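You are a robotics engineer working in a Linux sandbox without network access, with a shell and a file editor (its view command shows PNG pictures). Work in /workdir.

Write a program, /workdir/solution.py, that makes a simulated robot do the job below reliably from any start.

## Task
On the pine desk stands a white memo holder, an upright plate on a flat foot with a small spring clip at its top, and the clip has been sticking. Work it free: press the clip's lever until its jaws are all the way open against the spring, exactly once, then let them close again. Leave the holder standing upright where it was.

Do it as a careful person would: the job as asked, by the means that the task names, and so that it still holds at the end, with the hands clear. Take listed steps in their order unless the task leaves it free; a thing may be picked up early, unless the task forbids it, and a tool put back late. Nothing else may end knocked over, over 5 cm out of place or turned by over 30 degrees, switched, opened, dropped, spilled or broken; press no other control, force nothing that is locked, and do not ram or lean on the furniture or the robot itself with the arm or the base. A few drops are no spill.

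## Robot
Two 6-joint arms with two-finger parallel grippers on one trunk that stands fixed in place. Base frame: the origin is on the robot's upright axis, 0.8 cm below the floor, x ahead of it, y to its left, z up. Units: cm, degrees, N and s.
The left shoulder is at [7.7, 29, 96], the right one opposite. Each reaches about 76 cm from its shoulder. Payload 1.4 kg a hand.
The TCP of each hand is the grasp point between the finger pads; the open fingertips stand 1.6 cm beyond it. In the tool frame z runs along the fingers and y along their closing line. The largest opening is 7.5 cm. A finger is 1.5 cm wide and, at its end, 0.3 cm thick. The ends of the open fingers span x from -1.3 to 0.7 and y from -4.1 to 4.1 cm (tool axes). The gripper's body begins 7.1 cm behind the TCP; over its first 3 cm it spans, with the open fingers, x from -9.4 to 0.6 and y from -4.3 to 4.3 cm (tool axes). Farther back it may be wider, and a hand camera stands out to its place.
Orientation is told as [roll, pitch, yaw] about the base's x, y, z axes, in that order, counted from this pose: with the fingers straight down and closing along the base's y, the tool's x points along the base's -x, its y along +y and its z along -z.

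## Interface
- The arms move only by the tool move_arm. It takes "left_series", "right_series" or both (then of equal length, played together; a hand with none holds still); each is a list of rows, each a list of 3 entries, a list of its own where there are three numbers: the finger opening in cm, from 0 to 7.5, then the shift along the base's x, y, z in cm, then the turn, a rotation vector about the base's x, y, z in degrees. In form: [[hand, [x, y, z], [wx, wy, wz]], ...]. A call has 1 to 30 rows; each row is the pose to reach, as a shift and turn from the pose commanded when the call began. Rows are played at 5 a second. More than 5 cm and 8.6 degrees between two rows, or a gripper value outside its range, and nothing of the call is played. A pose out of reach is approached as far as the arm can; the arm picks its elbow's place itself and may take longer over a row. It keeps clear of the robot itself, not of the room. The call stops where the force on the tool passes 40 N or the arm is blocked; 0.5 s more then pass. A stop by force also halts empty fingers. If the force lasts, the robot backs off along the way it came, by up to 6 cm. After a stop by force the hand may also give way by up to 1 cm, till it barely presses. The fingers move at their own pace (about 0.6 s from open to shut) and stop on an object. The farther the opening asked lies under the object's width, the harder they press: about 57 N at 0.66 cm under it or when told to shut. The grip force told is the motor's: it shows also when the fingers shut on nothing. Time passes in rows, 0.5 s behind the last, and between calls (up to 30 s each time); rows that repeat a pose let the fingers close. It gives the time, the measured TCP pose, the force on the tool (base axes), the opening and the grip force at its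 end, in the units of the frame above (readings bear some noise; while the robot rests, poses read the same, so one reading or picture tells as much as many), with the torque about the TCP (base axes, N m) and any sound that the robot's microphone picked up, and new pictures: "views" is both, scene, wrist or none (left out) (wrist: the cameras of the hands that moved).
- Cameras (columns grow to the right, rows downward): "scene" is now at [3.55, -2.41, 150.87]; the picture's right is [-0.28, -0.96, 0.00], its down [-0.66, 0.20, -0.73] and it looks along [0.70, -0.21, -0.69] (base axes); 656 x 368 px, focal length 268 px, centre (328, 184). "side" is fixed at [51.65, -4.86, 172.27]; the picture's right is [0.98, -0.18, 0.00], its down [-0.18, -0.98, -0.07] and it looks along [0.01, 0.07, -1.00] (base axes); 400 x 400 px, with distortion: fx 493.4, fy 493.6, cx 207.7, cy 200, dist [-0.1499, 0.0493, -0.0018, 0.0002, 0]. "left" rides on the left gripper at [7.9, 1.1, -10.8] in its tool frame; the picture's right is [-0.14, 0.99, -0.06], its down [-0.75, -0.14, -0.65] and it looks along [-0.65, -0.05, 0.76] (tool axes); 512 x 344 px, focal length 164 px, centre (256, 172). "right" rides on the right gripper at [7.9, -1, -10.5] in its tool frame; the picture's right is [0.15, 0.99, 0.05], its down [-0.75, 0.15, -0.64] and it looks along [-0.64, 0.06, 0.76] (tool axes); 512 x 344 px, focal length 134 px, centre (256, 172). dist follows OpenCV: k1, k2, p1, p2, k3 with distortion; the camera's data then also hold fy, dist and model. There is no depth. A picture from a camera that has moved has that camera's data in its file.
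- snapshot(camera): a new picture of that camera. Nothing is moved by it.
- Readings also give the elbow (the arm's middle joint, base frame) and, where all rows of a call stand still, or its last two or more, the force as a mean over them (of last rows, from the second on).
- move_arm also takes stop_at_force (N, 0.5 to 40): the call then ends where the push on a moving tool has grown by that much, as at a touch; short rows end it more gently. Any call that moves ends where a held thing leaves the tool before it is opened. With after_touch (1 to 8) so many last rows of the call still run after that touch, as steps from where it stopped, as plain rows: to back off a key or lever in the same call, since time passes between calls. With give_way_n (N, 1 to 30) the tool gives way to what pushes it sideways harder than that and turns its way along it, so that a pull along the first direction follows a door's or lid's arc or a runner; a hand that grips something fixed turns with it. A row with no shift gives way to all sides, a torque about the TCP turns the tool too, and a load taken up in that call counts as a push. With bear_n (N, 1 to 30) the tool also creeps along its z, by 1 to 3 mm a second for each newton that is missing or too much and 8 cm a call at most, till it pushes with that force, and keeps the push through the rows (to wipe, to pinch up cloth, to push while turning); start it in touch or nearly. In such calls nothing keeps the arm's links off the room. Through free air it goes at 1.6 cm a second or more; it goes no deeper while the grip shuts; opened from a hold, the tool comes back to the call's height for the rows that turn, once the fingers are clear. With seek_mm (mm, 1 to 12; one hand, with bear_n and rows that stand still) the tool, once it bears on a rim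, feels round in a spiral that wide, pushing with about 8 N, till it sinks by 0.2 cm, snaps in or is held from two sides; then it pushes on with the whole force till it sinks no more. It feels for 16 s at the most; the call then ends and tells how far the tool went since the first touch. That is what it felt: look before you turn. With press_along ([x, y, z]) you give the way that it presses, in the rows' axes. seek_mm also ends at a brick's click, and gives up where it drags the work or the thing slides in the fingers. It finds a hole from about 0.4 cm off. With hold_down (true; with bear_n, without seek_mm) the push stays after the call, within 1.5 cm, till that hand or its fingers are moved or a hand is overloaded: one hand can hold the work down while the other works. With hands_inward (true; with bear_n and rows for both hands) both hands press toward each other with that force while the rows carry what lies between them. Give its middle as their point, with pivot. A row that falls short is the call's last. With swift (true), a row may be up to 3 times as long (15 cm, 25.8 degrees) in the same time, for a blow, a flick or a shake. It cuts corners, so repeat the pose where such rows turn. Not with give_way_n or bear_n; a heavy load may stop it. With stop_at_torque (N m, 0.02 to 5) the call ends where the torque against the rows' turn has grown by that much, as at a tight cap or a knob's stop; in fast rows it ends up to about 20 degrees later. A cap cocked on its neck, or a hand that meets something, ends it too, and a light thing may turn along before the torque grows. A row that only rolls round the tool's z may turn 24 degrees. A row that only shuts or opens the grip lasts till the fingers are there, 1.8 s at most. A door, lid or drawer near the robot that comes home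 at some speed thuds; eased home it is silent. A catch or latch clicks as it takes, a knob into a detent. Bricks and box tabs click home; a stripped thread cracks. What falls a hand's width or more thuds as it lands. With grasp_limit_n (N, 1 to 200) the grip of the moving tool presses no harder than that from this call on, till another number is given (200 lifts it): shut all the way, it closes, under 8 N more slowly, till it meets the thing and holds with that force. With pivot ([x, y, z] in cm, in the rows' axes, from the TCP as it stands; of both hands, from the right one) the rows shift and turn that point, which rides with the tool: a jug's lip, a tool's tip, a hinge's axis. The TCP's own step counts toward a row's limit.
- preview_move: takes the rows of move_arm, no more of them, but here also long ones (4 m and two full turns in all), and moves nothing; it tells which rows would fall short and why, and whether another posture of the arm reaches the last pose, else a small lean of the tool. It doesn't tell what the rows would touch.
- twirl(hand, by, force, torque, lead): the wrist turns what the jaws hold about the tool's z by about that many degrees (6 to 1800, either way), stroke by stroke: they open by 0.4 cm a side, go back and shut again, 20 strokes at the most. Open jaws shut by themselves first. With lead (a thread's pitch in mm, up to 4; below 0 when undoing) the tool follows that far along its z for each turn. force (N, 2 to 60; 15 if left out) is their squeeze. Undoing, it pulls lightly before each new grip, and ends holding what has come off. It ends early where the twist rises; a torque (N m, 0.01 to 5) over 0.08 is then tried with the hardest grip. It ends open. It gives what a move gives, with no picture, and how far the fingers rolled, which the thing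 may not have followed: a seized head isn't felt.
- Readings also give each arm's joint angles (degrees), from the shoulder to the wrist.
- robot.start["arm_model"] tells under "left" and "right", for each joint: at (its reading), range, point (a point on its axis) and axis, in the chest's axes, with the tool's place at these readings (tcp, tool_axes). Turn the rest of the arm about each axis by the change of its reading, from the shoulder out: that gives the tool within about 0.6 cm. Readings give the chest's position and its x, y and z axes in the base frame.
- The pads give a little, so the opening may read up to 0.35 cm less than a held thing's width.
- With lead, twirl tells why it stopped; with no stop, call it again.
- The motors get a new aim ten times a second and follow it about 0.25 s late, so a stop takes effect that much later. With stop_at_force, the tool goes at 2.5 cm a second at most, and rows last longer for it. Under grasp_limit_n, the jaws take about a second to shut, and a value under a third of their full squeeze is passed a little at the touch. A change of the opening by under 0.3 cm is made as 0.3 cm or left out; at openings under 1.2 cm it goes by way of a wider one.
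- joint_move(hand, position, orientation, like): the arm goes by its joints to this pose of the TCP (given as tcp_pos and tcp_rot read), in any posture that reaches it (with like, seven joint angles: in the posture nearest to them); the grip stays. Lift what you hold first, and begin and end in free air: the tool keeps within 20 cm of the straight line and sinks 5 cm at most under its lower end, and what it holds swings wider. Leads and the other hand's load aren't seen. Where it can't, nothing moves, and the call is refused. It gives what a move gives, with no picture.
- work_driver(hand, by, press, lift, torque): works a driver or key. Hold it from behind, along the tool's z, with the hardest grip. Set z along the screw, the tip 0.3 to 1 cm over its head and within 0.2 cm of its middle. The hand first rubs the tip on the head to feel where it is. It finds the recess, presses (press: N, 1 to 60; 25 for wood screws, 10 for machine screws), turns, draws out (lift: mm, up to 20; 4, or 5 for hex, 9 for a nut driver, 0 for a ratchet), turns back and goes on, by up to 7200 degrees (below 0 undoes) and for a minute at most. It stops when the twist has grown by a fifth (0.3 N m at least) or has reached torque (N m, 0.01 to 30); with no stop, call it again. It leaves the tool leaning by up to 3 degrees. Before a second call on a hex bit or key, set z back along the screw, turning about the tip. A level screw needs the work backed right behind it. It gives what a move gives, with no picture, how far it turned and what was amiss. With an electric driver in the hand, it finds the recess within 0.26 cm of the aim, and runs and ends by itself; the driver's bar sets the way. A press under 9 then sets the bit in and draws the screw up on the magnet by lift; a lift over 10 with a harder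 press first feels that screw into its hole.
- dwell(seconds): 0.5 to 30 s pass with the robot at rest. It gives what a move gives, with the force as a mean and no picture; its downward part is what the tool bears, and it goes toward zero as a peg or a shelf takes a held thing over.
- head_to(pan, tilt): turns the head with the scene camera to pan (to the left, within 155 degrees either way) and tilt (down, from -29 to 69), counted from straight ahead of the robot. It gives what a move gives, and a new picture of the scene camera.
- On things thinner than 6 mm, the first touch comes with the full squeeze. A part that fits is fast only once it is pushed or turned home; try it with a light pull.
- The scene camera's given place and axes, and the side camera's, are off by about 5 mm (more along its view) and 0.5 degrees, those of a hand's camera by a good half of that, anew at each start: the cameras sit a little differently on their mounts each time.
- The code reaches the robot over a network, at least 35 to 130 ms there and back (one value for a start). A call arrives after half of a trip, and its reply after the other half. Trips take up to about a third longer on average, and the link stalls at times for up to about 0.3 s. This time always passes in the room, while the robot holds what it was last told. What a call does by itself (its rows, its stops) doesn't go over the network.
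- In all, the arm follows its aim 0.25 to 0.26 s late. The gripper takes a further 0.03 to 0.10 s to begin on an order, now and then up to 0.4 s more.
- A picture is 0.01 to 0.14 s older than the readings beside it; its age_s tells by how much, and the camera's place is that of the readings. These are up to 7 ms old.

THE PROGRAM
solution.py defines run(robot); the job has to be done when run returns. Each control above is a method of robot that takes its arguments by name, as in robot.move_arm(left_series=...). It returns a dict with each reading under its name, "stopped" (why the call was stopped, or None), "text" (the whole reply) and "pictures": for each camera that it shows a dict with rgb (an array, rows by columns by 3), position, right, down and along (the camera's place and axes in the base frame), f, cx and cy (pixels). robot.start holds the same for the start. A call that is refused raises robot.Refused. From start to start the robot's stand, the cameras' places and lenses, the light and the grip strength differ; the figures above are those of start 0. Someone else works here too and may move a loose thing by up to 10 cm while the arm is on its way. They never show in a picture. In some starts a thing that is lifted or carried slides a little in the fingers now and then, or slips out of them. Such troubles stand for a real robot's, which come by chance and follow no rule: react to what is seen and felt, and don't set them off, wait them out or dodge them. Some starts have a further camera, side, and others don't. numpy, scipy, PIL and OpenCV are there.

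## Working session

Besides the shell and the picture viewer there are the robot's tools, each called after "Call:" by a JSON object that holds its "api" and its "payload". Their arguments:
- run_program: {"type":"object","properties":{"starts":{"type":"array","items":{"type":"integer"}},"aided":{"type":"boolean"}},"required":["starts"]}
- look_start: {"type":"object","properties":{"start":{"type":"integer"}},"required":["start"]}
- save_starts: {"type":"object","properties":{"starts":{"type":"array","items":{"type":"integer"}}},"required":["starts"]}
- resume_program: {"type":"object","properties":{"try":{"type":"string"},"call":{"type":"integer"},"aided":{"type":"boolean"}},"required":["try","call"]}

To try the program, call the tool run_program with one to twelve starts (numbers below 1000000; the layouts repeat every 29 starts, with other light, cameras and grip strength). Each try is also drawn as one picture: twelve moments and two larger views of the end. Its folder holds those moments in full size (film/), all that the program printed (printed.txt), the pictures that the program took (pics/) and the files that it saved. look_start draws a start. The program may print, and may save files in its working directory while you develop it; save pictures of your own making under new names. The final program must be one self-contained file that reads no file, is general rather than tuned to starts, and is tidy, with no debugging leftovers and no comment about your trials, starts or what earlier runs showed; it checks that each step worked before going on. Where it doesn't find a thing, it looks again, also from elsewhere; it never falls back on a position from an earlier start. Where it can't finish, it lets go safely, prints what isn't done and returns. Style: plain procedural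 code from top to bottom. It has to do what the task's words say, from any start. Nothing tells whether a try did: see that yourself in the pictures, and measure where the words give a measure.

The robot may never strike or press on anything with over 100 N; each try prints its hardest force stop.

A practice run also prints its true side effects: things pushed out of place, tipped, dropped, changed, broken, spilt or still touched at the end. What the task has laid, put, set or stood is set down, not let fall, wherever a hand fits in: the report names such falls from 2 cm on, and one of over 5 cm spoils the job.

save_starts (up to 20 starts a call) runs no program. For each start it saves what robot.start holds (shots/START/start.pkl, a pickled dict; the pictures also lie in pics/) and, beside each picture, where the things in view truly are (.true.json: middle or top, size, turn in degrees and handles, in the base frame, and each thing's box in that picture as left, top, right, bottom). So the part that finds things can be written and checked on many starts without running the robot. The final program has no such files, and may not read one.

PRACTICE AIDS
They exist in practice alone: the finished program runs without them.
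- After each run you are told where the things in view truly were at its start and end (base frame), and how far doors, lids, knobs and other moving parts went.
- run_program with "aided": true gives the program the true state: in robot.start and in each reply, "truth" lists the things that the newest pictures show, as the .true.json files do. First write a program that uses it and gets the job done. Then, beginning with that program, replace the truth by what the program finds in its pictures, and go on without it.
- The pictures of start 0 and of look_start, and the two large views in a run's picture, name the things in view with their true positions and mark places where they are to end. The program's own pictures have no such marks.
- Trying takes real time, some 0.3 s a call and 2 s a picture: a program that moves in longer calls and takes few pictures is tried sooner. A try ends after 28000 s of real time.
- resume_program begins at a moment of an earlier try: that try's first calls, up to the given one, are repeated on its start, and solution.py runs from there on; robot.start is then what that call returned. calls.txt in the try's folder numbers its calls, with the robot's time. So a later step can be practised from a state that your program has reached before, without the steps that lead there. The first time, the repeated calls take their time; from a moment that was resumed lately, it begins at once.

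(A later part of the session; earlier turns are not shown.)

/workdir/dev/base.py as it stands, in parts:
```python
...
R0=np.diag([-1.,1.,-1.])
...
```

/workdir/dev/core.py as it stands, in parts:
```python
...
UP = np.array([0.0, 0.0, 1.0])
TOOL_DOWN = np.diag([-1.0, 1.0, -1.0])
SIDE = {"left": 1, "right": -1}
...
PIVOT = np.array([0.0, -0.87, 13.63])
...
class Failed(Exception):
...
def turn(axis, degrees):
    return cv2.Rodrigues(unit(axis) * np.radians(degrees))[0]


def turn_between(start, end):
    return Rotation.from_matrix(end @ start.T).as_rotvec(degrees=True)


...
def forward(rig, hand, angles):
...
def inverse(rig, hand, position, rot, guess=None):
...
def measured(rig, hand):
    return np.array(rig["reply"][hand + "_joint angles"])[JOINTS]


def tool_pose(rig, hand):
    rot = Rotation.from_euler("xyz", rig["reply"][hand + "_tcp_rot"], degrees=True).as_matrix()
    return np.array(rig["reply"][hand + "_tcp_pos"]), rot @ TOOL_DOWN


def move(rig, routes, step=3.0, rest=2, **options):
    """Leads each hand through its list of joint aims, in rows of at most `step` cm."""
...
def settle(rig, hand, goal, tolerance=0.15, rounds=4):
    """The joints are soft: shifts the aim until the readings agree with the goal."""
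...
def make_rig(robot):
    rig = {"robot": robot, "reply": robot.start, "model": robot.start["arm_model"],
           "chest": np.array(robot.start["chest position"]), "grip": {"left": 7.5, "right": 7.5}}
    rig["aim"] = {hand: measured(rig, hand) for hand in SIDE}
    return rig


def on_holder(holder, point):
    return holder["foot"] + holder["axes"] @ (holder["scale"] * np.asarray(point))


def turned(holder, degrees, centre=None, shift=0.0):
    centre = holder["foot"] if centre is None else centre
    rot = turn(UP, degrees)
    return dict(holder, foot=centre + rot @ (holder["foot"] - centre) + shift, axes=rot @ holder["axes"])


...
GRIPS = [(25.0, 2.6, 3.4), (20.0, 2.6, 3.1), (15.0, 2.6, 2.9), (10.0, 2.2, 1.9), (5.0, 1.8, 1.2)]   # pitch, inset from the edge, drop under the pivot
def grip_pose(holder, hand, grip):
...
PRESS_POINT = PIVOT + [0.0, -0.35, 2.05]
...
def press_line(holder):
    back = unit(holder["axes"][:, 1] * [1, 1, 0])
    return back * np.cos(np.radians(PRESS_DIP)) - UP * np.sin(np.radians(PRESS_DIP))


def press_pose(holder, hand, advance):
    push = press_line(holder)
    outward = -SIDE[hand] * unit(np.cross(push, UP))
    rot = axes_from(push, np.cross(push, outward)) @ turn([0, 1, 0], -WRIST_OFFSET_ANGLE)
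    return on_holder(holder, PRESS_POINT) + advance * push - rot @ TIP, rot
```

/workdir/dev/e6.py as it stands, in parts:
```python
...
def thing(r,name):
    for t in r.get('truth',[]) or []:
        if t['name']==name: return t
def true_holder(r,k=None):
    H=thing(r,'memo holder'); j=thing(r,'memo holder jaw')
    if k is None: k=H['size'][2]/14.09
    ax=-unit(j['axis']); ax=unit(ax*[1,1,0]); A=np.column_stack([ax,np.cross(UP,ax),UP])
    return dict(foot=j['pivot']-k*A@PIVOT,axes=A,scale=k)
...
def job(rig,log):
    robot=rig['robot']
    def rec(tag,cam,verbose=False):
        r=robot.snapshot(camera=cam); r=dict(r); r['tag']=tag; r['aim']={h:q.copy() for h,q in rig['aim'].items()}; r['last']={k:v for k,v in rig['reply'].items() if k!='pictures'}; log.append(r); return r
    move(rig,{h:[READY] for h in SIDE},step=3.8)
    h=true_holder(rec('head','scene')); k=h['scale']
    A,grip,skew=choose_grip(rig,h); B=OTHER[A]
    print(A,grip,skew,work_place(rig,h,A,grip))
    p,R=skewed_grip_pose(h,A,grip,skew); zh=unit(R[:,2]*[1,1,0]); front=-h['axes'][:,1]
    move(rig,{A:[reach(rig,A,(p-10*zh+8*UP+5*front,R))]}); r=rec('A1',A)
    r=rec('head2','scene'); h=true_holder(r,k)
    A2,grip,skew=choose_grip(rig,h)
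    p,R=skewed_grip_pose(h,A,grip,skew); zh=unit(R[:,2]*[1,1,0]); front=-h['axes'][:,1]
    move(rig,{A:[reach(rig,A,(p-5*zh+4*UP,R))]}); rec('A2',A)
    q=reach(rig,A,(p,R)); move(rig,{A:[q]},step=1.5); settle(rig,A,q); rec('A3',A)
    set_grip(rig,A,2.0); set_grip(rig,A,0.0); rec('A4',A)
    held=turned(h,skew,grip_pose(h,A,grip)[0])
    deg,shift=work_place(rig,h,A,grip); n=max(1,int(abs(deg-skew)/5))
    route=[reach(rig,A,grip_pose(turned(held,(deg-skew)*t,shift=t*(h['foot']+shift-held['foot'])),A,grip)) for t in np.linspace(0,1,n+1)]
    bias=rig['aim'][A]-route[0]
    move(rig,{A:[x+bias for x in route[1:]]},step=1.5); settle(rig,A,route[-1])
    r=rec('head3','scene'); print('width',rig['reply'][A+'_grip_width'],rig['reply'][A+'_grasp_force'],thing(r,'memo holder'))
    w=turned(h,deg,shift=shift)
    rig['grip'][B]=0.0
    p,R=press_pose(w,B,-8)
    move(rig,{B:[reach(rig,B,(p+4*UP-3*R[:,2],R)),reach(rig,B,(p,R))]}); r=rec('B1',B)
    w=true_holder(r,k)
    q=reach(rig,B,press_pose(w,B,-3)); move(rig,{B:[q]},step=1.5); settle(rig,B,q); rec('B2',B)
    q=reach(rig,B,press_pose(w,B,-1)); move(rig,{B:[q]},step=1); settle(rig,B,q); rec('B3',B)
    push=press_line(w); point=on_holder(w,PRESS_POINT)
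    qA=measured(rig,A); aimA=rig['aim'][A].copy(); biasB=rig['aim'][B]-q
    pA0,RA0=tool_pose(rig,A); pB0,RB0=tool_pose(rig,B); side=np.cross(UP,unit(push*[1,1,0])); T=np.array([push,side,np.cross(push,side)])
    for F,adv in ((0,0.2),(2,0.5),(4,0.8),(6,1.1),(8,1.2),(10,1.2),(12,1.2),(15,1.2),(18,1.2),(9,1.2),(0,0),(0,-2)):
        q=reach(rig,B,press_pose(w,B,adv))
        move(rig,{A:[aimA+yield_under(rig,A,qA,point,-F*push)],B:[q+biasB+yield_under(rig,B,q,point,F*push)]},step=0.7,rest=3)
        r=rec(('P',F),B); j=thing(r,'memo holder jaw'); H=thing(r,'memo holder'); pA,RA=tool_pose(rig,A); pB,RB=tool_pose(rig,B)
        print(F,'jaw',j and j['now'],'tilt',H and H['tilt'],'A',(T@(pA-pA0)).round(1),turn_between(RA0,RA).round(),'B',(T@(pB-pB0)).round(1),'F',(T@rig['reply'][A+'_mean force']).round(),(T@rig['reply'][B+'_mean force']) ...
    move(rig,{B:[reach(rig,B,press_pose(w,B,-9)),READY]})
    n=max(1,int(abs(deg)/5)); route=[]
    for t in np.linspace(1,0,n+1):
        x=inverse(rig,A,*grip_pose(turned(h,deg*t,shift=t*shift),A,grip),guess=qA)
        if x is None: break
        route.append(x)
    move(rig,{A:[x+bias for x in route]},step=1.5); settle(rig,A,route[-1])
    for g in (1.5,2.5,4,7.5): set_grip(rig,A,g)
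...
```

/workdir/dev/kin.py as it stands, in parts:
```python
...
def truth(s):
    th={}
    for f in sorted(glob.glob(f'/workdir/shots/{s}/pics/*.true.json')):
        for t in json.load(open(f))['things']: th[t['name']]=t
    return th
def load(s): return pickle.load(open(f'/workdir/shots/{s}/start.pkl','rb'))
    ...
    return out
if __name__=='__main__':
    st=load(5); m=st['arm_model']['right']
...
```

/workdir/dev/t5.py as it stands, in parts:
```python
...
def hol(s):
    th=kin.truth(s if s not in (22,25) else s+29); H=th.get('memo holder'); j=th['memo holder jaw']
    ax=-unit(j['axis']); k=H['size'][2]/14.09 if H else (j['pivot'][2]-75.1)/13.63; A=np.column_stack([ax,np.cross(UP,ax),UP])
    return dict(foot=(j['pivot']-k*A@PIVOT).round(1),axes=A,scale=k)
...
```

View /workdir/pics/v.png

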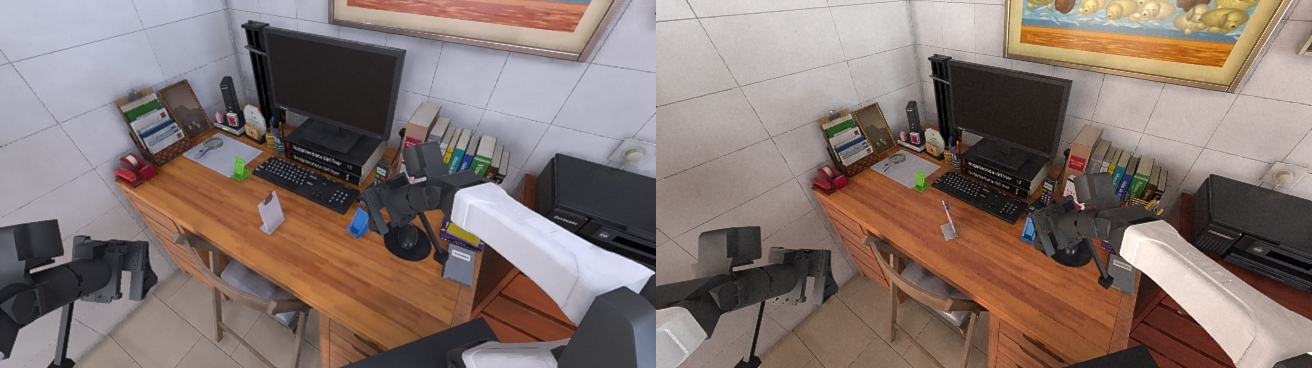

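```bash
cd /workdir/dev; python - <<'E'
s=open('e6.py').read()
s=s.replace("if k is None: k=H['size'][2]/14.09","if k is None: k=H['size'][2]/14.09 if H else (j['pivot'][2]-75.1)/13.63")
s=s.replace("""    h=true_holder(rec('head','scene')); k=h['scale']""","""    r=rec('head','scene'); print([t['name'] for t in r['truth'] if 'memo' in t['name']],len(r['truth'])); H=thing(robot.start,'memo holder')
    h=true_holder(r,H and H['size'][2]/14.09); k=h['scale']""")
open('e6.py','w').write(s)
E
cat > mock.py <<'E'
import sys,runpy,copy,os
import kin, core
from core import *
class Mock:
    class Refused(Exception): pass
    def __init__(s,n):
        s.start=kin.load(n); s.start['truth']=list(kin.truth(n).values()); s.rig=make_rig(s); s.q=dict(s.rig['aim']); s.g={'left':7.5,'right':7.5}; s.n=0; s.rows=0
    def reply(s,cams=()):
        r={k:v for k,v in s.start.items() if k not in('pictures','arm_model')}; r['pictures']={c:s.start['pictures'][c] for c in cams}; s.n+=1
        for h in SIDE:
            p,R=forward(s.rig,h,s.q[h])[:2]; r[h+'_tcp_pos']=p.round(2).tolist(); r[h+'_tcp_rot']=Rotation.from_matrix(R@TOOL_DOWN).as_euler('xyz',degrees=True).tolist()
            r[h+'_joint angles']=np.insert(s.q[h],2,0).tolist(); r[h+'_grip_width']=max(s.g[h],.31); r[h+'_mean force']=[0,0,0]
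        return r
    def move_arm(s,left_series=None,right_series=None,**kw):
        for h,rows in (('left',left_series),('right',right_series)):
            if rows is None: continue
            assert 1<=len(rows)<=30; s.rows+=len(rows); p0,R0=forward(s.rig,h,s.q[h])[:2]; pp,RR=p0,R0
            for g,d,w in rows:
                p=p0+d; R=Rotation.from_rotvec(w,degrees=True).as_matrix()@R0
                assert np.linalg.norm(p-pp)<5 and np.linalg.norm(turn_between(RR,R))<8.6,'row too long'
                q=inverse(s.rig,h,p,R,s.q[h])
                if q is None: print('short',h,p.round(1))
                else: s.q[h]=q
                pp,RR=p,R; s.g[h]=g
        return s.reply()
    def snapshot(s,camera): return s.reply([camera])
    def head_to(s,pan,tilt): return s.reply(['scene'])
if __name__=='__main__':
    os.chdir('/tmp')
    for n in map(int,sys.argv[1:]):
        m=Mock(n); runpy.run_path('/workdir/solution.py')['run'](m); print('ok',n,m.n,'calls',m.rows,'rows')
E
cat core.py plan.py e6.py > ../solution.py; python mock.py 0 5 12 14 17 | grep -v jaw
```

```text
left (25.0, 2.6, 3.4) 0 (0, array([0., 0., 0.]))
width 0.31 0.0 {'name': 'memo holder', 'centre': [65.1, -0.3, 82.4], 'size': [8.0, 4.7, 13.3], 'yaw': -50.0, 'tilt': 0, 'foot_top_z': [75.8, 89.0], 'box': [250, 175, 302, 219]}
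ok 0 53 calls 328 rows
left (25.0, 2.6, 3.4) 0 (-40, array([0., 0., 0.]))
width 0.31 0.0 {'name': 'memo holder', 'centre': [68.5, -3.0, 82.1], 'size': [7.9, 4.7, 13.1], 'yaw': 11.0, 'tilt': 0, 'foot_top_z': [75.6, 88.7], 'box': [240, 131, 266, 194]}
FAILED out of reach
ok 5 16 calls 106 rows
left (5.0, 1.8, 1.2) 18 (25, array([0., 0., 0.]))
width 0.31 0.0 None
ok 12 53 calls 322 rows
left (5.0, 1.8, 1.2) 12 (10, array([-2.,  0.,  0.]))
width 0.31 0.1 None
ok 14 53 calls 343 rows
right (20.0, 2.6, 3.1) 0 (-10, array([0., 0., 0.]))
width 0.31 0.0 {'name': 'memo holder', 'centre': [64.0, -2.9, 81.6], 'size': [8.3, 4.9, 13.7], 'yaw': -99.0, 'tilt': 0, 'foot_top_z': [74.7, 88.4], 'box': [229, 147, 277, 205]}
FAILED out of reach
ok 17 51 calls 294 rows
```

Call:
{"api": "run_program", "payload": {"starts": [0,5], "aided": true}}

```text
start 0: the program ran to its end; ended at 89 s after 73 calls; force stops 0; side effects: none; picture: runs/011_start0/film.png
truly, at the start (base frame, cm): memo holder jaw middle [64.4, -0.8, 89.1], turned to -0.0 degrees (shut 0.0, open 25.0); blue phone stand back rest middle [54.4, -28.4, 80.6], turned to 27.0 degrees (shut 10.0, open 84.0); blue phone stand middle [54.4, -28.4, 76.4], turned -157.0 degrees; memo holder middle [65.1, -0.3, 82.4], turned -50.0 degrees; mouse middle [46.3, -42.5, 77.8], turned -126.0 degrees; mouse pad middle [45.9, -41.6, 75.9], turned -151.0 degrees
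truly, at the end (base frame, cm): memo holder jaw middle [64.9, -0.5, 89.1], turned to -0.0 degrees (shut 0.0, open 25.0); blue phone stand back rest middle [54.4, -28.4, 80.6], turned to 27.0 degrees (shut 10.0, open 84.0); mouse middle [46.3, -42.5, 77.8], turned -126.0 degrees; blue phone stand middle [54.4, -28.4, 76.4], turned -157.0 degrees; mouse left button middle [49.3, -43.3, 78.8], slid to -0.0 (shut 0.0, open 0.2); mouse pad middle [45.9, -41.6, 75.9], turned -151.0 degrees; answering machine page key middle [61.2, -37.4, 79.3], slid to -0.0 (shut 0.0, open 0.2); answering machine erase key middle [63.4, -35.9, 79.3], slid to -0.0 (shut 0.0, open 0.2); answering machine play key middle [65.6, -34.5, 79.3], slid to -0.0 (shut 0.0, open 0.2); cordless phone one key middle [67.3, -39.5, 84.6], slid to -0.0 (shut 0.0, open 0.1); cordless phone middle [66.8, -41.2, 84.8], turned -147.0 degrees; address book middle [33.0, -52.5, 76.4], turned -132.0 degrees; keyboard number pad three key middle [66.3, -26.1, 77.8], slid to -0.0 (shut 0.0, open 0.3); keyboard number pad six key middle [67.6, -27.5, 77.8], slid to -0.0 (shut 0.0, open 0.3); pine desk right first drawer middle [35.4, -36.7, 64.7], slid to 0.0 (shut 0.0, open 40.0); keyboard number pad two key middle [67.7, -24.8, 77.8], slid to -0.0 (shut 0.0, open 0.3)
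truly, parts that move: memo holder jaw turns from 0 (shut) to 25 (open) degrees: -0 at the start, -0 to -0 on the way, -0 at the end; blue phone stand back rest turns from 10 (shut) to 84 (open) degrees: 27 at the start, 27 to 27 on the way, 27 at the end; answering machine page key slides from 0 (shut) to 2 (open) mm: -0 at the start, -0 to -0 on the way, -0 at the end; answering machine erase key slides from 0 (shut) to 2 (open) mm: -0 at the start, -0 to -0 on the way, -0 at the end; answering machine play key slides from 0 (shut) to 2 (open) mm: -0 at the start, -0 to -0 on the way, -0 at the end; cordless phone one key slides from 0 (shut) to 1 (open) mm: -0 at the start, -0 to -0 on the way, -0 at the end; keyboard number pad three key slides from 0 (shut) to 3 (open) mm: -0 at the start, -0 to -0 on the way, -0 at the end; keyboard number pad six key slides from 0 (shut) to 3 (open) mm: -0 at the start, -0 to -0 on the way, -0 at the end
['memo holder jaw'] 16
left (25.0, 2.6, 3.4) 0 (0, array([0., 0., 0.]))
width 0.31 57.1 {'name': 'memo holder', 'centre': [65.1, -0.4, 82.5], 'size': [8.0, 4.7, 13.3], 'yaw': -50.0, 'tilt': 4, 'foot_top_z': [75.8, 89.3]}
0 jaw -0.0 tilt 4 A [0.4 0.1 0.1] [ 0. -0.  1.] B [1.1 0.1 0.4] F [0. 1. 1.] [-8.  2.  2.] 0.31
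2 jaw -0.0 tilt 4 A [0.5 0.1 0.1] [ 0. -0.  1.] B [1.3 0.1 0.4] F [1. 2. 1.] [-9.  1.  1.] 0.31
4 jaw -0.0 tilt 4 A [0.6 0.1 0.1] [ 0. -1.  1.] B [1.6 0.2 0.5] F [3. 2. 1.] [-12.   2.   2.] 0.31
6 jaw -0.0 tilt 4 A [0.7 0.1 0.1] [ 1. -1.  1.] B [1.9 0.2 0.6] F [6. 1. 1.] [-15.   2.   2.] 0.31
8 jaw -0.0 tilt 4 A [0.7 0.1 0.2] [ 1. -1.  2.] B [2.1 0.2 0.6] F [7. 2. 1.] [-14.   1.   1.] 0.31
10 jaw -0.0 tilt 4 A [0.6 0.  0.2] [ 1. -1.  1.] B [2.1 0.2 0.6] F [11. -1.  1.] [-16.   1.   2.] 0.31
12 jaw -0.0 tilt 5 A [0.6 0.  0.2] [ 1. -1.  1.] B [2.1 0.3 0.6] F [9. 2. 2.] [-16.   2.   2.] 0.33
15 jaw -0.0 tilt 5 A [ 0.4 -0.   0.2] [ 1. -1.  1.] B [2.2 0.3 0.6] F [14. -1.  1.] [-19.   2.   1.] 0.33
18 jaw -0.0 tilt 5 A [ 0.3 -0.   0.2] [ 1. -1.  1.] B [2.2 0.3 0.6] F [15.  1.  1.] [-22.   2.   2.] 0.33
9 jaw -0.0 tilt 5 A [0.8 0.  0.2] [ 1. -1.  2.] B [2.2 0.2 0.6] F [7. 3. 1.] [-16.   2.   2.] 0.33
0 jaw -0.0 tilt 5 A [0.7 0.  0.2] [ 1. -1.  1.] B [ 1.4  0.1 -0.5] F [ 1. -1.  1.] [ 5. -1. -2.] 0.31
0 jaw -0.0 tilt 5 A [0.7 0.  0.1] [ 1. -1.  1.] B [-0.5  0.2 -1. ] F [ 1. -0.  1.] [ 6. -1. -3.] 0.31

start 5: the program ran to its end; ended at 54 s after 45 calls; force stops 0; side effects: memo holder was pushed out of place; memo holder is still touched; memo holder jaw is still touched; picture: runs/011_start5/film.png
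truly, at the start (base frame, cm): memo holder jaw middle [68.7, -3.9, 88.7], turned to -0.0 degrees (shut 0.0, open 25.0); blue phone stand back rest middle [59.5, -32.7, 80.3], turned to 27.0 degrees (shut 10.0, open 84.0); blue phone stand middle [59.5, -32.7, 76.3], turned -134.0 degrees; memo holder middle [68.5, -3.0, 82.1], turned 11.0 degrees; mouse middle [52.1, -45.0, 77.7], turned -111.0 degrees; mouse pad middle [51.4, -44.2, 75.8], turned -136.0 degrees
truly, at the end (base frame, cm): memo holder jaw middle [68.8, -1.6, 88.8], turned to 0.8 degrees (shut 0.0, open 25.0); memo holder middle [69.1, -0.8, 82.2], turned -26.0 degrees; keyboard left key middle [77.2, -19.8, 77.6], slid to -0.0 (shut 0.0, open 0.3); keyboard down key middle [75.8, -21.2, 77.6], slid to -0.0 (shut 0.0, open 0.3); keyboard right key middle [74.5, -22.5, 77.6], slid to -0.0 (shut 0.0, open 0.3); keyboard dash key middle [83.8, -16.4, 77.6], slid to -0.0 (shut 0.0, open 0.3); keyboard stop key middle [85.2, -15.1, 77.6], slid to -0.0 (shut 0.0, open 0.3); keyboard comma key middle [86.6, -13.7, 77.6], slid to -0.0 (shut 0.0, open 0.3); keyboard up key middle [77.1, -22.5, 77.6], slid to -0.0 (shut 0.0, open 0.3); keyboard space key middle [88.9, -8.6, 77.6], slid to -0.0 (shut 0.0, open 0.3); keyboard m key middle [88.0, -12.4, 77.6], slid to -0.0 (shut 0.0, open 0.3); keyboard number pad zero key middle [71.9, -24.9, 77.6], slid to -0.0 (shut 0.0, open 0.3); keyboard enter key middle [83.1, -19.7, 77.6], slid to -0.0 (shut 0.0, open 0.3); keyboard enye key middle [85.5, -17.4, 77.6], slid to -0.0 (shut 0.0, open 0.3); keyboard n key middle [89.3, -11.1, 77.6], slid to -0.0 (shut 0.0, open 0.3); keyboard l key middle [86.9, -16.1, 77.6], slid to -0.0 (shut 0.0, open 0.3)
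truly, parts that move: memo holder jaw turns from 0 (shut) to 25 (open) degrees: -0 at the start, -0 to 24.2 on the way, 0.8 at the end; blue phone stand back rest turns from 10 (shut) to 84 (open) degrees: 27 at the start, 27 to 27 on the way, 27 at the end; pine desk right first drawer slides from 0 (shut) to 400 (open) mm: 0 at the start, 0 to 0 on the way, 0 at the end; keyboard number pad three key slides from 0 (shut) to 3 (open) mm: -0 at the start, -0 to -0 on the way, -0 at the end; answering machine play key slides from 0 (shut) to 2 (open) mm: -0 at the start, -0 to -0 on the way, -0 at the end; keyboard number pad two key slides from 0 (shut) to 3 (open) mm: -0 at the start, -0 to -0 on the way, -0 at the end; keyboard number pad six key slides from 0 (shut) to 3 (open) mm: -0 at the start, -0 to -0 on the way, -0 at the end; keyboard number pad zero key slides from 0 (shut) to 3 (open) mm: -0 at the start, -0 to -0 on the way, -0 at the end
['memo holder jaw'] 16
left (25.0, 2.6, 3.4) 0 (-40, array([0., 0., 0.]))
width 0.3 54.4 {'name': 'memo holder', 'centre': [68.7, -1.7, 82.2], 'size': [7.9, 4.7, 13.1], 'yaw': -29.0, 'tilt': 1, 'foot_top_z': [75.6, 88.8]}
0 jaw -0.0 tilt 1 A [0. 0. 0.] [0. 0. 0.] B [1.2 0.1 0.2] F [-0. -7. -0.] [-6.  6.  1.] 0.3
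2 jaw 0.0 tilt 1 A [-0.4  0.  -0. ] [-0.  0. -1.] B [1.5 0.1 0.2] F [ 2. -1.  0.] [-7.  4.  1.] 0.3
4 jaw 6.3 tilt 1 A [-0.5 -0.   0. ] [-0. -0. -1.] B [1.8 0.1 0.2] F [ 4. -7. -0.] [-7.  3.  1.] 0.3
6 jaw 14.0 tilt 1 A [-0.7  0.  -0. ] [-0.  0. -1.] B [2.1 0.2 0.3] F [ 5. -1.  0.] [-9.  3.  2.] 0.3
8 jaw 17.1 tilt 1 A [-0.9 -0.   0. ] [-0. -0. -1.] B [2.3 0.2 0.3] F [ 7. -5. -0.] [-12.   5.   2.] 0.3
10 jaw 20.6 tilt 2 A [-1.  -0.   0.1] [-1. -0. -1.] B [2.4 0.3 0.4] F [ 9. -6.  0.] [-9.  0.  1.] 0.3
12 jaw 24.2 tilt 2 A [-1.2 -0.   0.1] [-1. -0. -2.] B [2.6 0.4 0.4] F [10. -3. -0.] [-12.   1.   1.] 0.32
FAILED a move was stopped: stopped in row 1 (left hand): the arm was blocked (arm near the other arm); the commanded pose is now the measured one
```

```bash
cd /workdir/dev; cat > view.py <<'E'
import sys,pickle,cv2,numpy as np
def upright(c,im):
    u=np.array([c['right'][2],c['down'][2]])
    if abs(u[0])>abs(u[1]): return cv2.rotate(im,cv2.ROTATE_90_COUNTERCLOCKWISE if u[0]>0 else cv2.ROTATE_90_CLOCKWISE)
    return cv2.rotate(im,cv2.ROTATE_180) if u[1]>0 else im
def montage(T,cols=4,name='/workdir/pics/v.png'):
    H=max(t.shape[0] for t in T); W=max(t.shape[1] for t in T)
    T=[cv2.copyMakeBorder(t,0,H-t.shape[0],0,W-t.shape[1],0) for t in T]
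    while len(T)>cols and len(T)%cols: T.append(T[0]*0)
    cv2.imwrite(name,np.vstack([np.hstack(T[i:i+cols]) for i in range(0,len(T),cols)]))
if __name__=='__main__':
    T=[]; box=[int(a) for a in sys.argv[1].split(',')]
    for spec in sys.argv[2:]:
        d,idx=spec.split(':'); L=pickle.load(open(f'/workdir/runs/{d}/log.pkl','rb'))
        for i in map(int,idx.split(',')):
            for k,c in L[i]['pictures'].items():
                im=upright(c,(255*(c['rgb'][box[1]:box[3],box[0]:box[2],::-1]/255.)**0.8).astype('u1'))
                s=400/max(im.shape[:2]); im=cv2.resize(im,None,fx=s,fy=s,interpolation=cv2.INTER_CUBIC); cv2.putText(im,f"{i} {L[i].get('tag')}",(5,20),0,0.6,(0,255,255),2); T.append(im)
    montage(T)
E
python view.py 170,70,350,250 011_start0:7,8,9,18 011_start5:7,8,9,10,12,13,14,16; tail -5 ../runs/011_start5/calls.txt | cut -c1-300
```

```text
41 51.0 s move_arm
42 51.1 s snapshot
43 52.9 s move_arm
44 53.0 s snapshot
45 53.8 s move_arm
```

View /workdir/pics/v.png

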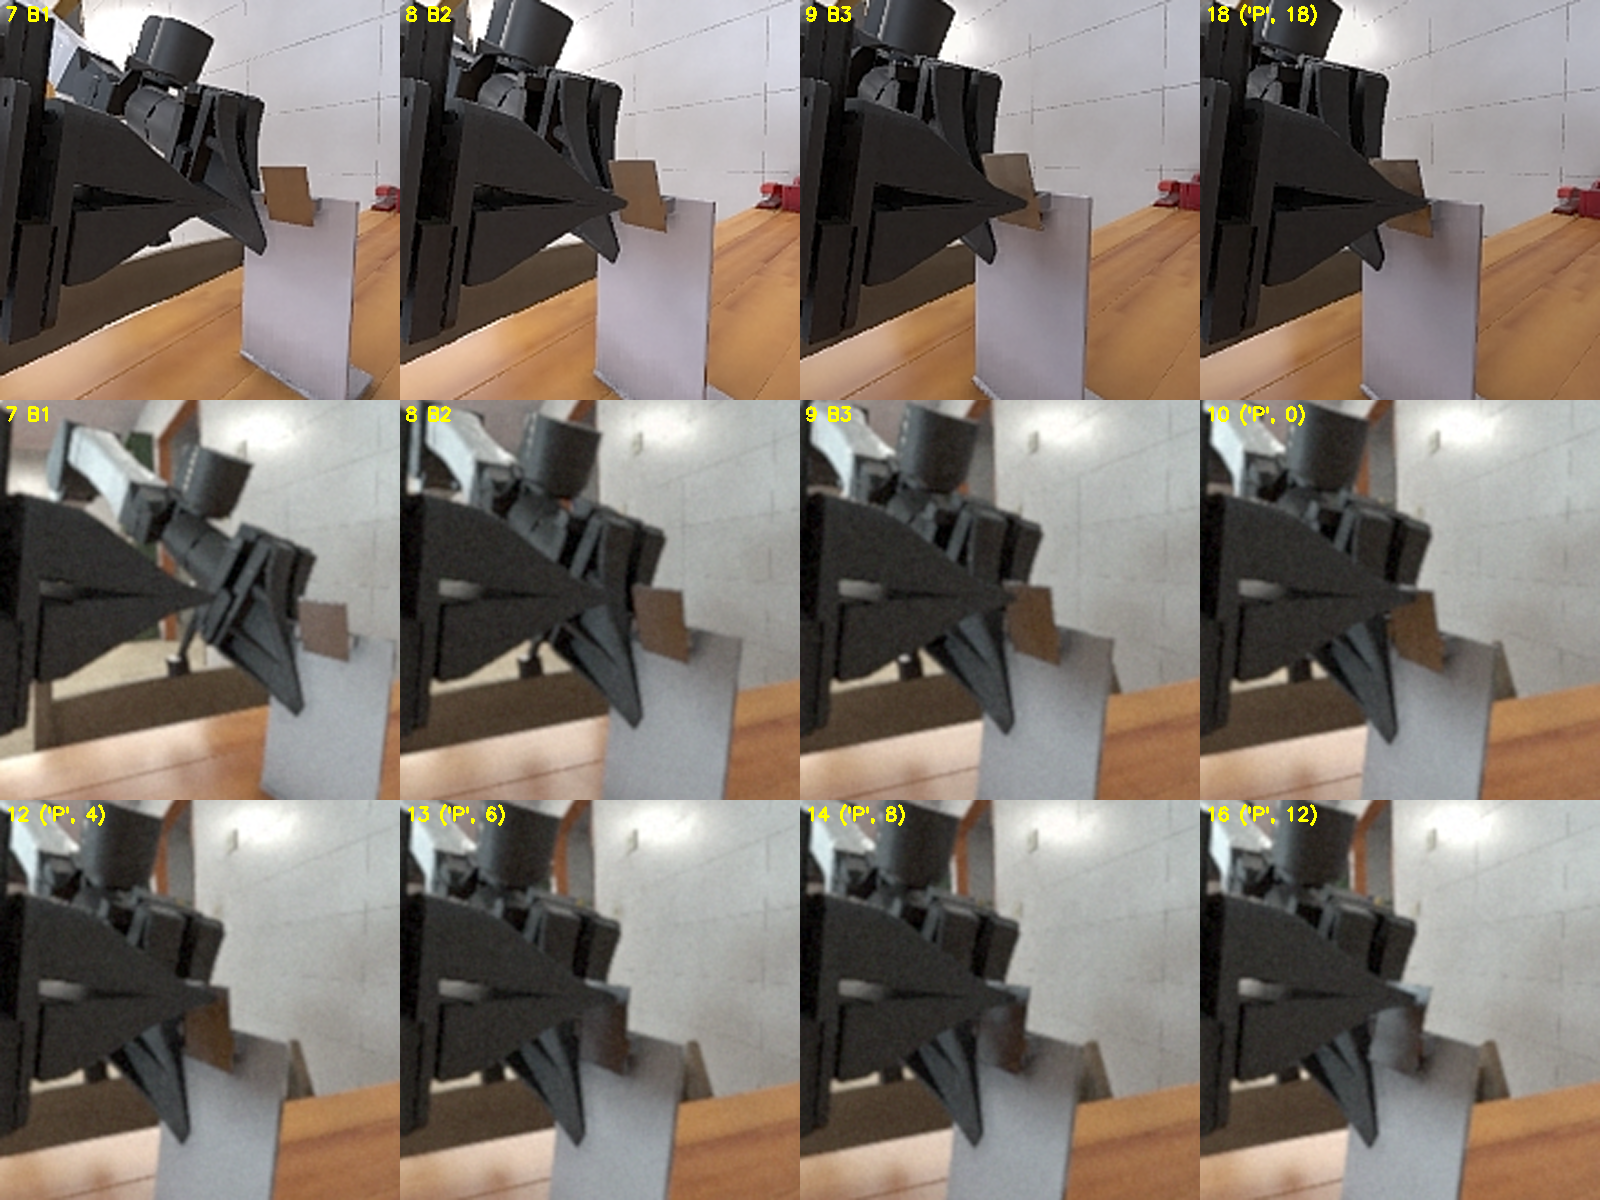

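```bash
cd /workdir/dev; cat > t7.py <<'E'
from t5 import *
import pickle
np.set_printoptions(suppress=True,linewidth=160,precision=1)
for d,s,idx in (('011_start0',0,(16,17,18)),('011_start5',5,(15,16))):
    L=pickle.load(open(f'/workdir/runs/{d}/log.pkl','rb')); rig=make_rig(types.SimpleNamespace(start=kin.load(s)))
    h=hol(s); 
    for i in idx:
        r=L[i]; rig['reply']=r['last']; w=turned(h,0 if s==0 else -40); o=on_holder(w,PIVOT)
        print(d,r['tag'])
        for hand in SIDE:
            for name,q in (('meas',measured(rig,hand)),('aim ',r['aim'][hand])):
                p,R,pts,ax=forward(rig,hand,q); T=lambda x:(x-o)@w['axes']
                print(' ',hand,name,q,'tcp',T(p),'body',T(p+R@[-4.4,0,-8.6]),'cam',T(p+R@[7.9,0,-10.8]),'W',T(pts[4]))
print(L[16].keys()); print(L[16]['last']['text'])
E
python t7.py
```

```text
011_start0 ('P', 12)
  left meas [ 19.   53.7  78.3 -13.6  60.8  -7.3] tcp [-3.3  0.9 -3.3] body [-9.3  1.7  4.3] cam [-16.4   0.4  -5.9] W [-15.    2.9  11.1]
  left aim  [ 24.4  53.9  78.8 -11.3  47.9  -8.4] tcp [-2.2 -8.5 -3.4] body [-7.7 -5.2  3.8] cam [-14.9  -5.5  -6.3] W [-12.7  -1.6  10.3]
  right meas [ 21.9  51.2  97.  -48.8  59.2 -93.2] tcp [ 0.2 -1.   2.6] body [ -2.2 -10.3   4. ] cam [10.3 -9.8  3.9] W [ -0.3 -17.4   9. ]
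  right aim  [ 23.2  52.4  95.1 -48.1  59.7 -93.4] tcp [-0.9 -0.1  2.4] body [-3.2 -9.4  3.7] cam [ 9.3 -8.7  3.8] W [ -1.2 -16.5   8.8]
011_start0 ('P', 15)
  left meas [ 19.1  53.6  78.4 -13.7  60.7  -7.4] tcp [-3.3  0.8 -3.2] body [-9.3  1.6  4.3] cam [-16.4   0.3  -5.9] W [-14.9   2.8  11.1]
  left aim  [ 25.7  53.7  78.9 -11.   44.9  -8.7] tcp [ -2.1 -10.6  -3.1] body [-7.4 -6.8  4. ] cam [-14.6  -6.8  -6.2] W [-12.2  -2.7  10.4]
  right meas [ 21.9  51.2  96.9 -48.6  59.3 -93.2] tcp [ 0.3 -1.   2.6] body [ -2.2 -10.2   4. ] cam [10.3 -9.8  3.9] W [ -0.3 -17.4   9. ]
  right aim  [ 23.5  52.5  94.8 -48.1  59.6 -93.4] tcp [-1.2  0.   2.5] body [-3.5 -9.3  3.8] cam [ 9.  -8.5  3.8] W [ -1.4 -16.4   8.8]
011_start0 ('P', 18)
  left meas [ 19.2  53.6  78.4 -13.7  60.5  -7.7] tcp [-3.2  0.7 -3.2] body [-9.2  1.5  4.3] cam [-16.3   0.3  -5.9] W [-14.9   2.7  11.1]
  left aim  [ 27.   53.6  79.  -10.8  41.9  -9. ] tcp [ -2.1 -12.8  -2.8] body [-7.2 -8.4  4.2] cam [-14.3  -8.2  -6.1] W [-11.8  -3.9  10.4]
  right meas [ 22.   51.2  96.7 -48.4  59.3 -93.3] tcp [ 0.2 -0.9  2.7] body [ -2.3 -10.1   4. ] cam [10.2 -9.7  4. ] W [ -0.4 -17.3   9.1]
  right aim  [ 23.8  52.6  94.5 -48.1  59.6 -93.4] tcp [-1.5  0.2  2.6] body [-3.7 -9.1  3.9] cam [ 8.7 -8.3  3.9] W [ -1.6 -16.2   8.9]
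011_start5 ('P', 10)
  left meas [ 26.9  59.2  69.9 -15.   82.7   6. ] tcp [-3.2 -0.8 -3.3] body [-9.2  0.5  4.2] cam [-16.3  -0.9  -6. ] W [-14.9   1.2  11.1]
  left aim  [ 31.2  58.   70.1 -14.4  73.5   4.9] tcp [-4.  -8.3 -2. ] body [-9.6 -5.3  5.3] cam [-16.7  -5.5  -4.9] W [-15.   -2.9  12. ]
  right meas [  13.2   65.2   66.3  -24.3   30.  -103.5] tcp [-0.1  1.   2.3] body [-2.4 -8.2  3.7] cam [10.1 -7.5  3.7] W [  0.4 -15.2   8.7]
  right aim  [  15.9   66.4   65.9  -24.4   30.2 -103.2] tcp [-2.7  3.   1.2] body [-4.5 -6.4  2.7] cam [ 7.9 -5.1  2.6] W [ -1.4 -13.2   7.7]
011_start5 ('P', 12)
  left meas [ 27.   59.2  69.9 -15.1  82.4   5.9] tcp [-3.2 -1.  -3.2] body [-9.2  0.3  4.2] cam [-16.3  -1.   -6. ] W [-14.9   1.1  11.1]
  left aim  [ 32.1  57.8  70.  -14.8  71.6   4.7] tcp [ -4.2 -10.   -1.5] body [-9.7 -6.6  5.7] cam [-16.7  -6.6  -4.7] W [-15.   -3.9  12.3]
  right meas [  13.3   65.2   66.3  -24.2   30.2 -103.4] tcp [-0.2  1.1  2.3] body [-2.4 -8.2  3.7] cam [10.  -7.4  3.7] W [  0.3 -15.1   8.6]
  right aim  [  16.5   66.5   65.8  -24.4   30.2 -103.2] tcp [-3.3  3.3  1.2] body [-5.  -6.   2.7] cam [ 7.4 -4.6  2.5] W [ -1.8 -12.8   7.7]
dict_keys(['stopped', 'text', 'taken', 'truth', 'pictures', 'tag', 'aim', 'last'])
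time_s: 52.9
left_tcp_pos: [64.91, -2.96, 85.02]
left_tcp_rot: [-20.1, -64.5, -13.2]
left_contact_force: [8.0, 6.4, -1.1]
left_mean force: [6.98, 7.48, -1.74]
left_torque: [-0.42, 0.17, 0.48]
left_grip_width: 0.32
left_grasp_force: 53.9
left_joint angles: [27.0, 59.2, 0.0, 69.9, -15.1, 82.4, 5.9]
left_elbow: [28.0, 18.8, 109.51]
right_tcp_pos: [68.58, -2.65, 90.51]
right_tcp_rot: [-81.4, -1.6, 164.0]
right_contact_force: [-6.2, -9.5, 3.3]
right_mean force: [-6.21, -9.59, 2.83]
right_torque: [0.01, 0.11, -0.02]
right_grip_width: 0.0
right_grasp_force: 41.8
right_joint angles: [13.3, 65.2, 0.0, 66.3, -24.2, 30.2, -103.4]
right_elbow: [31.29, -24.0, 107.08]
left joints allow a turn about the tool's z of: [0.0, -110.0]
right joints allow a turn about the tool's z of: [100.0, 0.0]
chest position: [0.01, 0.01, 96.01]
chest axes: [[1.0, 0.0, 0.0], [0.0, 1.0, 0.0], [0.0, 0.0, 1.0]]
head pan, tilt: [-12.6, 39.5]
heard: thud
```

```bash
cd /workdir/dev; cat > e7.py <<'E'
READY=np.array([0.,-18,122,32,76,-14])
def reach(rig,hand,pose):
    q=inverse(rig,hand,*pose,guess=measured(rig,hand))
    if q is None: q=inverse(rig,hand,*pose)
    if q is None: raise Failed('out of reach')
    return q
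def run(robot):
    np.set_printoptions(suppress=True,precision=1)
    rig=make_rig(robot); A,B='left','right'
    move(rig,{h:[READY] for h in SIDE},step=3.8)
    w=dict(foot=np.array([58.,-2,90]),axes=turn(UP,-35),scale=1.0); o=on_holder(w,PIVOT); T=lambda x:(x-o)@w['axes']
    rig['grip']={A:0.,B:0.}
    for grip,phi in ((GRIPS[0],0),(GRIPS[0],12),(GRIPS[4],0)):
        q=reach(rig,A,grip_pose(w,A,grip)); move(rig,{A:[q]}); settle(rig,A,q)
        wb=turned(w,-phi,on_holder(w,PRESS_POINT)); wb=turned(w,phi,on_holder(w,PRESS_POINT))
        q=reach(rig,B,press_pose(wb,B,-6)); move(rig,{B:[q]}); settle(rig,B,q)
        rows=[[0.,(press_line(wb)*0.5*i).tolist(),[0,0,0]] for i in range(1,31)]
        print(robot.preview_move(right_series=rows)['text'][:400])
        for adv in np.arange(-1,6.1,1):
            try: move(rig,{B:[reach(rig,B,press_pose(wb,B,adv))]},step=0.7)
            except Failed as e:
                print(e); break
        print(grip,phi,adv,T(tool_pose(rig,A)[0]),T(tool_pose(rig,B)[0]),rig['reply']['right_contact_force'])
        move(rig,{B:[reach(rig,B,press_pose(wb,B,-6))]})
E
cat core.py plan.py e7.py > ../solution.py; cat >> mock.py <<'E'
E
sed -i "s/    def head_to/    def preview_move(s,**kw): return s.reply()\n    def head_to/" mock.py; python mock.py 0 | tail -3 | cut -c1-200
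```

```text
right_contact_force: [-0.8, -0.8, 0.7]
rig
(25.0, 2.6, 3.4) 0 6.0 [-3.5  0.3 -3.6] [0.5 4.1 1.3] [-0.8, -0.8, 0.7]Traceback (most recent call last):
  File "/workdir/dev/mock.py", line 32, in <module>
    m=Mock(n); runpy.run_path('/workdir/solution.py')['run'](m); print('ok',n,m.n,'calls',m.rows,'rows')
               ~~~~~~~~~~~~~~~~~~~~~~~~~~~~~~~~~~~~~~~~~~~~~^^^
  File "/workdir/solution.py", line 220, in run
    q=reach(rig,B,press_pose(wb,B,-6)); move(rig,{B:[q]}); settle(rig,B,q)
  File "/workdir/solution.py", line 209, in reach
    if q is None: raise Failed('out of reach')
                  ^^^^^^^^^^^^^^^^^^^^^^^^^^^^
<run_path>.Failed: out of reach
```

Call:
{"api": "run_program", "payload": {"starts": [5], "aided": true}}

```text
start 5: the program crashed; ended at 31 s after 18 calls; force stops 0; side effects: none; picture: runs/012_start5/film.png
truly, at the start (base frame, cm): memo holder jaw middle [68.7, -3.9, 88.7], turned to -0.0 degrees (shut 0.0, open 25.0); blue phone stand back rest middle [59.5, -32.7, 80.3], turned to 27.0 degrees (shut 10.0, open 84.0); blue phone stand middle [59.5, -32.7, 76.3], turned -134.0 degrees; memo holder middle [68.5, -3.0, 82.1], turned 11.0 degrees; mouse middle [52.1, -45.0, 77.7], turned -111.0 degrees; mouse pad middle [51.4, -44.2, 75.8], turned -136.0 degrees
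truly, at the end (base frame, cm): memo holder jaw middle [68.7, -3.9, 88.7], turned to -0.0 degrees (shut 0.0, open 25.0); memo holder middle [68.5, -3.0, 82.1], turned 11.0 degrees; blue phone stand back rest middle [59.5, -32.7, 80.3], turned to 27.0 degrees (shut 10.0, open 84.0); keyboard down key middle [75.8, -21.2, 77.6], slid to -0.0 (shut 0.0, open 0.3); keyboard left key middle [77.2, -19.8, 77.6], slid to -0.0 (shut 0.0, open 0.3); keyboard right key middle [74.5, -22.5, 77.6], slid to -0.0 (shut 0.0, open 0.3); keyboard number pad zero key middle [71.9, -24.9, 77.6], slid to -0.0 (shut 0.0, open 0.3); keyboard up key middle [77.1, -22.5, 77.6], slid to -0.0 (shut 0.0, open 0.3); keyboard number pad one key middle [73.2, -26.3, 77.6], slid to -0.0 (shut 0.0, open 0.3); keyboard number pad two key middle [71.9, -27.6, 77.6], slid to -0.0 (shut 0.0, open 0.3); keyboard number pad three key middle [70.5, -28.9, 77.6], slid to -0.0 (shut 0.0, open 0.3); blue phone stand middle [59.5, -32.7, 76.3], turned -134.0 degrees; keyboard dash key middle [83.8, -16.4, 77.6], slid to -0.0 (shut 0.0, open 0.3); keyboard stop key middle [85.2, -15.1, 77.6], slid to -0.0 (shut 0.0, open 0.3); keyboard number pad four key middle [74.6, -27.6, 77.6], slid to -0.0 (shut 0.0, open 0.3); keyboard enter key middle [83.1, -19.7, 77.6], slid to -0.0 (shut 0.0, open 0.3)
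truly, parts that move: memo holder jaw turns from 0 (shut) to 25 (open) degrees: -0 at the start, -0 to -0 on the way, -0 at the end; blue phone stand back rest turns from 10 (shut) to 84 (open) degrees: 27 at the start, 27 to 27 on the way, 27 at the end; pine desk right first drawer slides from 0 (shut) to 400 (open) mm: 0 at the start, 0 to 0 on the way, 0 at the end; keyboard number pad three key slides from 0 (shut) to 3 (open) mm: -0 at the start, -0 to -0 on the way, -0 at the end; answering machine play key slides from 0 (shut) to 2 (open) mm: -0 at the start, -0 to -0 on the way, -0 at the end; keyboard number pad two key slides from 0 (shut) to 3 (open) mm: -0 at the start, -0 to -0 on the way, -0 at the end; keyboard number pad six key slides from 0 (shut) to 3 (open) mm: -0 at the start, -0 to -0 on the way, -0 at the end; keyboard number pad zero key slides from 0 (shut) to 3 (open) mm: -0 at the start, -0 to -0 on the way, -0 at the end
every row is in reach
(25.0, 2.6, 3.4) 0 6.0 [-3.5  0.3 -3.6] [0.7 3.9 1.8] [-4.9, -2.1, -0.2]
Traceback (most recent call last):
  File "solution.py", line 220, in run
    q=reach(rig,B,press_pose(wb,B,-6)); move(rig,{B:[q]}); settle(rig,B,q)
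  File "solution.py", line 209, in reach
    if q is None: raise Failed('out of reach')
                  ^^^^^^^^^^^^^^^^^^^^^^^^^^^^
<run_path>.Failed: out of reach
```

```bash
cd /workdir/dev; cat > e7.py <<'E'
import pickle,collections,re
READY=np.array([0.,-18,122,32,76,-14])
def run(robot):
    np.set_printoptions(suppress=True,precision=1)
    rig=make_rig(robot); A,B='left','right'
    rig['grip']={A:0.,B:0.}
    move(rig,{h:[READY] for h in SIDE},step=3.8)
    w=dict(foot=np.array([58.,-2,90]),axes=turn(UP,-35),scale=1.0); o=on_holder(w,PIVOT); T=lambda x:(x-o)@w['axes']
    q=inverse(rig,A,*grip_pose(w,A,GRIPS[0])); move(rig,{A:[q]})
    q=inverse(rig,B,*press_pose(w,B,0)); move(rig,{B:[q]})
    log=[]; cnt=collections.Counter(); ax,back=w['axes'][:,0],w['axes'][:,1]
    for dz in (-6,-3,0,3,6):
        for dy in (0,-4,-8,-12,-16,-20):
            rows=[[0.,(back*dy+UP*dz+ax*(-12+i)).tolist(),[0,0,0]] for i in range(0,28)]
            t=robot.preview_move(left_series=rows)['text']; log.append((dz,dy,t))
            if dz==0: print(dy,t[:260].replace('\n',' '))
    pickle.dump((log,rig['aim'],{h:measured(rig,h) for h in SIDE}),open('log.pkl','wb'))
E
cat core.py plan.py e7.py > ../solution.py; python mock.py 5 | tail -1 | cut -c1-200
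```

```text
ok 5 33 calls 59 rows
```

Call:
{"api": "run_program", "payload": {"starts": [5], "aided": true}}

```text
start 5: the program ran to its end; ended at 14 s after 33 calls; force stops 0; side effects: none; picture: runs/013_start5/film.png
truly, at the start (base frame, cm): memo holder jaw middle [68.7, -3.9, 88.7], turned to -0.0 degrees (shut 0.0, open 25.0); blue phone stand back rest middle [59.5, -32.7, 80.3], turned to 27.0 degrees (shut 10.0, open 84.0); blue phone stand middle [59.5, -32.7, 76.3], turned -134.0 degrees; memo holder middle [68.5, -3.0, 82.1], turned 11.0 degrees; mouse middle [52.1, -45.0, 77.7], turned -111.0 degrees; mouse pad middle [51.4, -44.2, 75.8], turned -136.0 degrees
truly, at the end (base frame, cm): memo holder jaw middle [68.7, -3.9, 88.7], turned to -0.0 degrees (shut 0.0, open 25.0); memo holder middle [68.5, -3.0, 82.1], turned 11.0 degrees; keyboard down key middle [75.8, -21.2, 77.6], slid to -0.0 (shut 0.0, open 0.3); keyboard right key middle [74.5, -22.5, 77.6], slid to -0.0 (shut 0.0, open 0.3); keyboard left key middle [77.2, -19.8, 77.6], slid to -0.0 (shut 0.0, open 0.3); keyboard number pad zero key middle [71.9, -24.9, 77.6], slid to -0.0 (shut 0.0, open 0.3); blue phone stand back rest middle [59.5, -32.7, 80.3], turned to 27.0 degrees (shut 10.0, open 84.0); keyboard up key middle [77.1, -22.5, 77.6], slid to -0.0 (shut 0.0, open 0.3); keyboard number pad one key middle [73.2, -26.3, 77.6], slid to -0.0 (shut 0.0, open 0.3); keyboard number pad two key middle [71.9, -27.6, 77.6], slid to -0.0 (shut 0.0, open 0.3); keyboard number pad three key middle [70.5, -28.9, 77.6], slid to -0.0 (shut 0.0, open 0.3); keyboard dash key middle [83.8, -16.4, 77.6], slid to -0.0 (shut 0.0, open 0.3); keyboard stop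 key middle [85.2, -15.1, 77.6], slid to -0.0 (shut 0.0, open 0.3); keyboard number pad four key middle [74.6, -27.6, 77.6], slid to -0.0 (shut 0.0, open 0.3); blue phone stand middle [59.5, -32.7, 76.3], turned -134.0 degrees; keyboard number pad five key middle [73.2, -28.9, 77.6], slid to -0.0 (shut 0.0, open 0.3)
truly, parts that move: memo holder jaw turns from 0 (shut) to 25 (open) degrees: -0 at the start, -0 to -0 on the way, -0 at the end; blue phone stand back rest turns from 10 (shut) to 84 (open) degrees: 27 at the start, 27 to 27 on the way, 27 at the end; pine desk right first drawer slides from 0 (shut) to 400 (open) mm: 0 at the start, 0 to 0 on the way, 0 at the end; keyboard number pad three key slides from 0 (shut) to 3 (open) mm: -0 at the start, -0 to -0 on the way, -0 at the end; answering machine play key slides from 0 (shut) to 2 (open) mm: -0 at the start, -0 to -0 on the way, -0 at the end; keyboard number pad two key slides from 0 (shut) to 3 (open) mm: -0 at the start, -0 to -0 on the way, -0 at the end; keyboard number pad six key slides from 0 (shut) to 3 (open) mm: -0 at the start, -0 to -0 on the way, -0 at the end; keyboard number pad zero key slides from 0 (shut) to 3 (open) mm: -0 at the start, -0 to -0 on the way, -0 at the end
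0 left hand would fall short: row 26, 27, 28 (row 26: the arm is stretched; short by 0.4 cm and 0.0 degrees; no clear posture reaches the last pose from here; it does with the tool turned by [-17.0, -24.0, 4.0] degrees about the base axes)
-4 left hand would fall short: row 27, 28 (row 27: the arm is stretched; short by 1.2 cm and 0.0 degrees; no clear posture reaches the last pose from here)
-8 left hand would fall short: row 20, 21, 22, 23, 24, 25, 26, 27, 28 (row 20: the arm would meet the other arm; short by 0.6 cm and 0.0 degrees; no clear posture reaches the last pose from here)
-12 left hand would fall short: row 19, 20, 21, 22, 23, 24, 25, 26, 27, 28 (row 19: the arm would meet the other arm; short by 0.6 cm and 0.0 degrees; no clear posture reaches the last pose from here)
-16 left hand would fall short: row 15, 16, 17, 18, 19, 20, 21, 22, 23, 24, 25, 26, 27, 28 (row 15: the arm would meet the other arm; short by 1.1 cm and 0.0 degrees; no clear posture reaches the last pose from here)
-20 left hand would fall short: row 10, 11, 12, 13, 14, 15, 16, 17, 18, 19, 20, 21, 22, 23, 24, 25, 26, 27, 28 (row 10: the arm would meet the other arm; short by 0.6 cm and 0.0 degrees; no clear posture reaches the last pose from here)
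```

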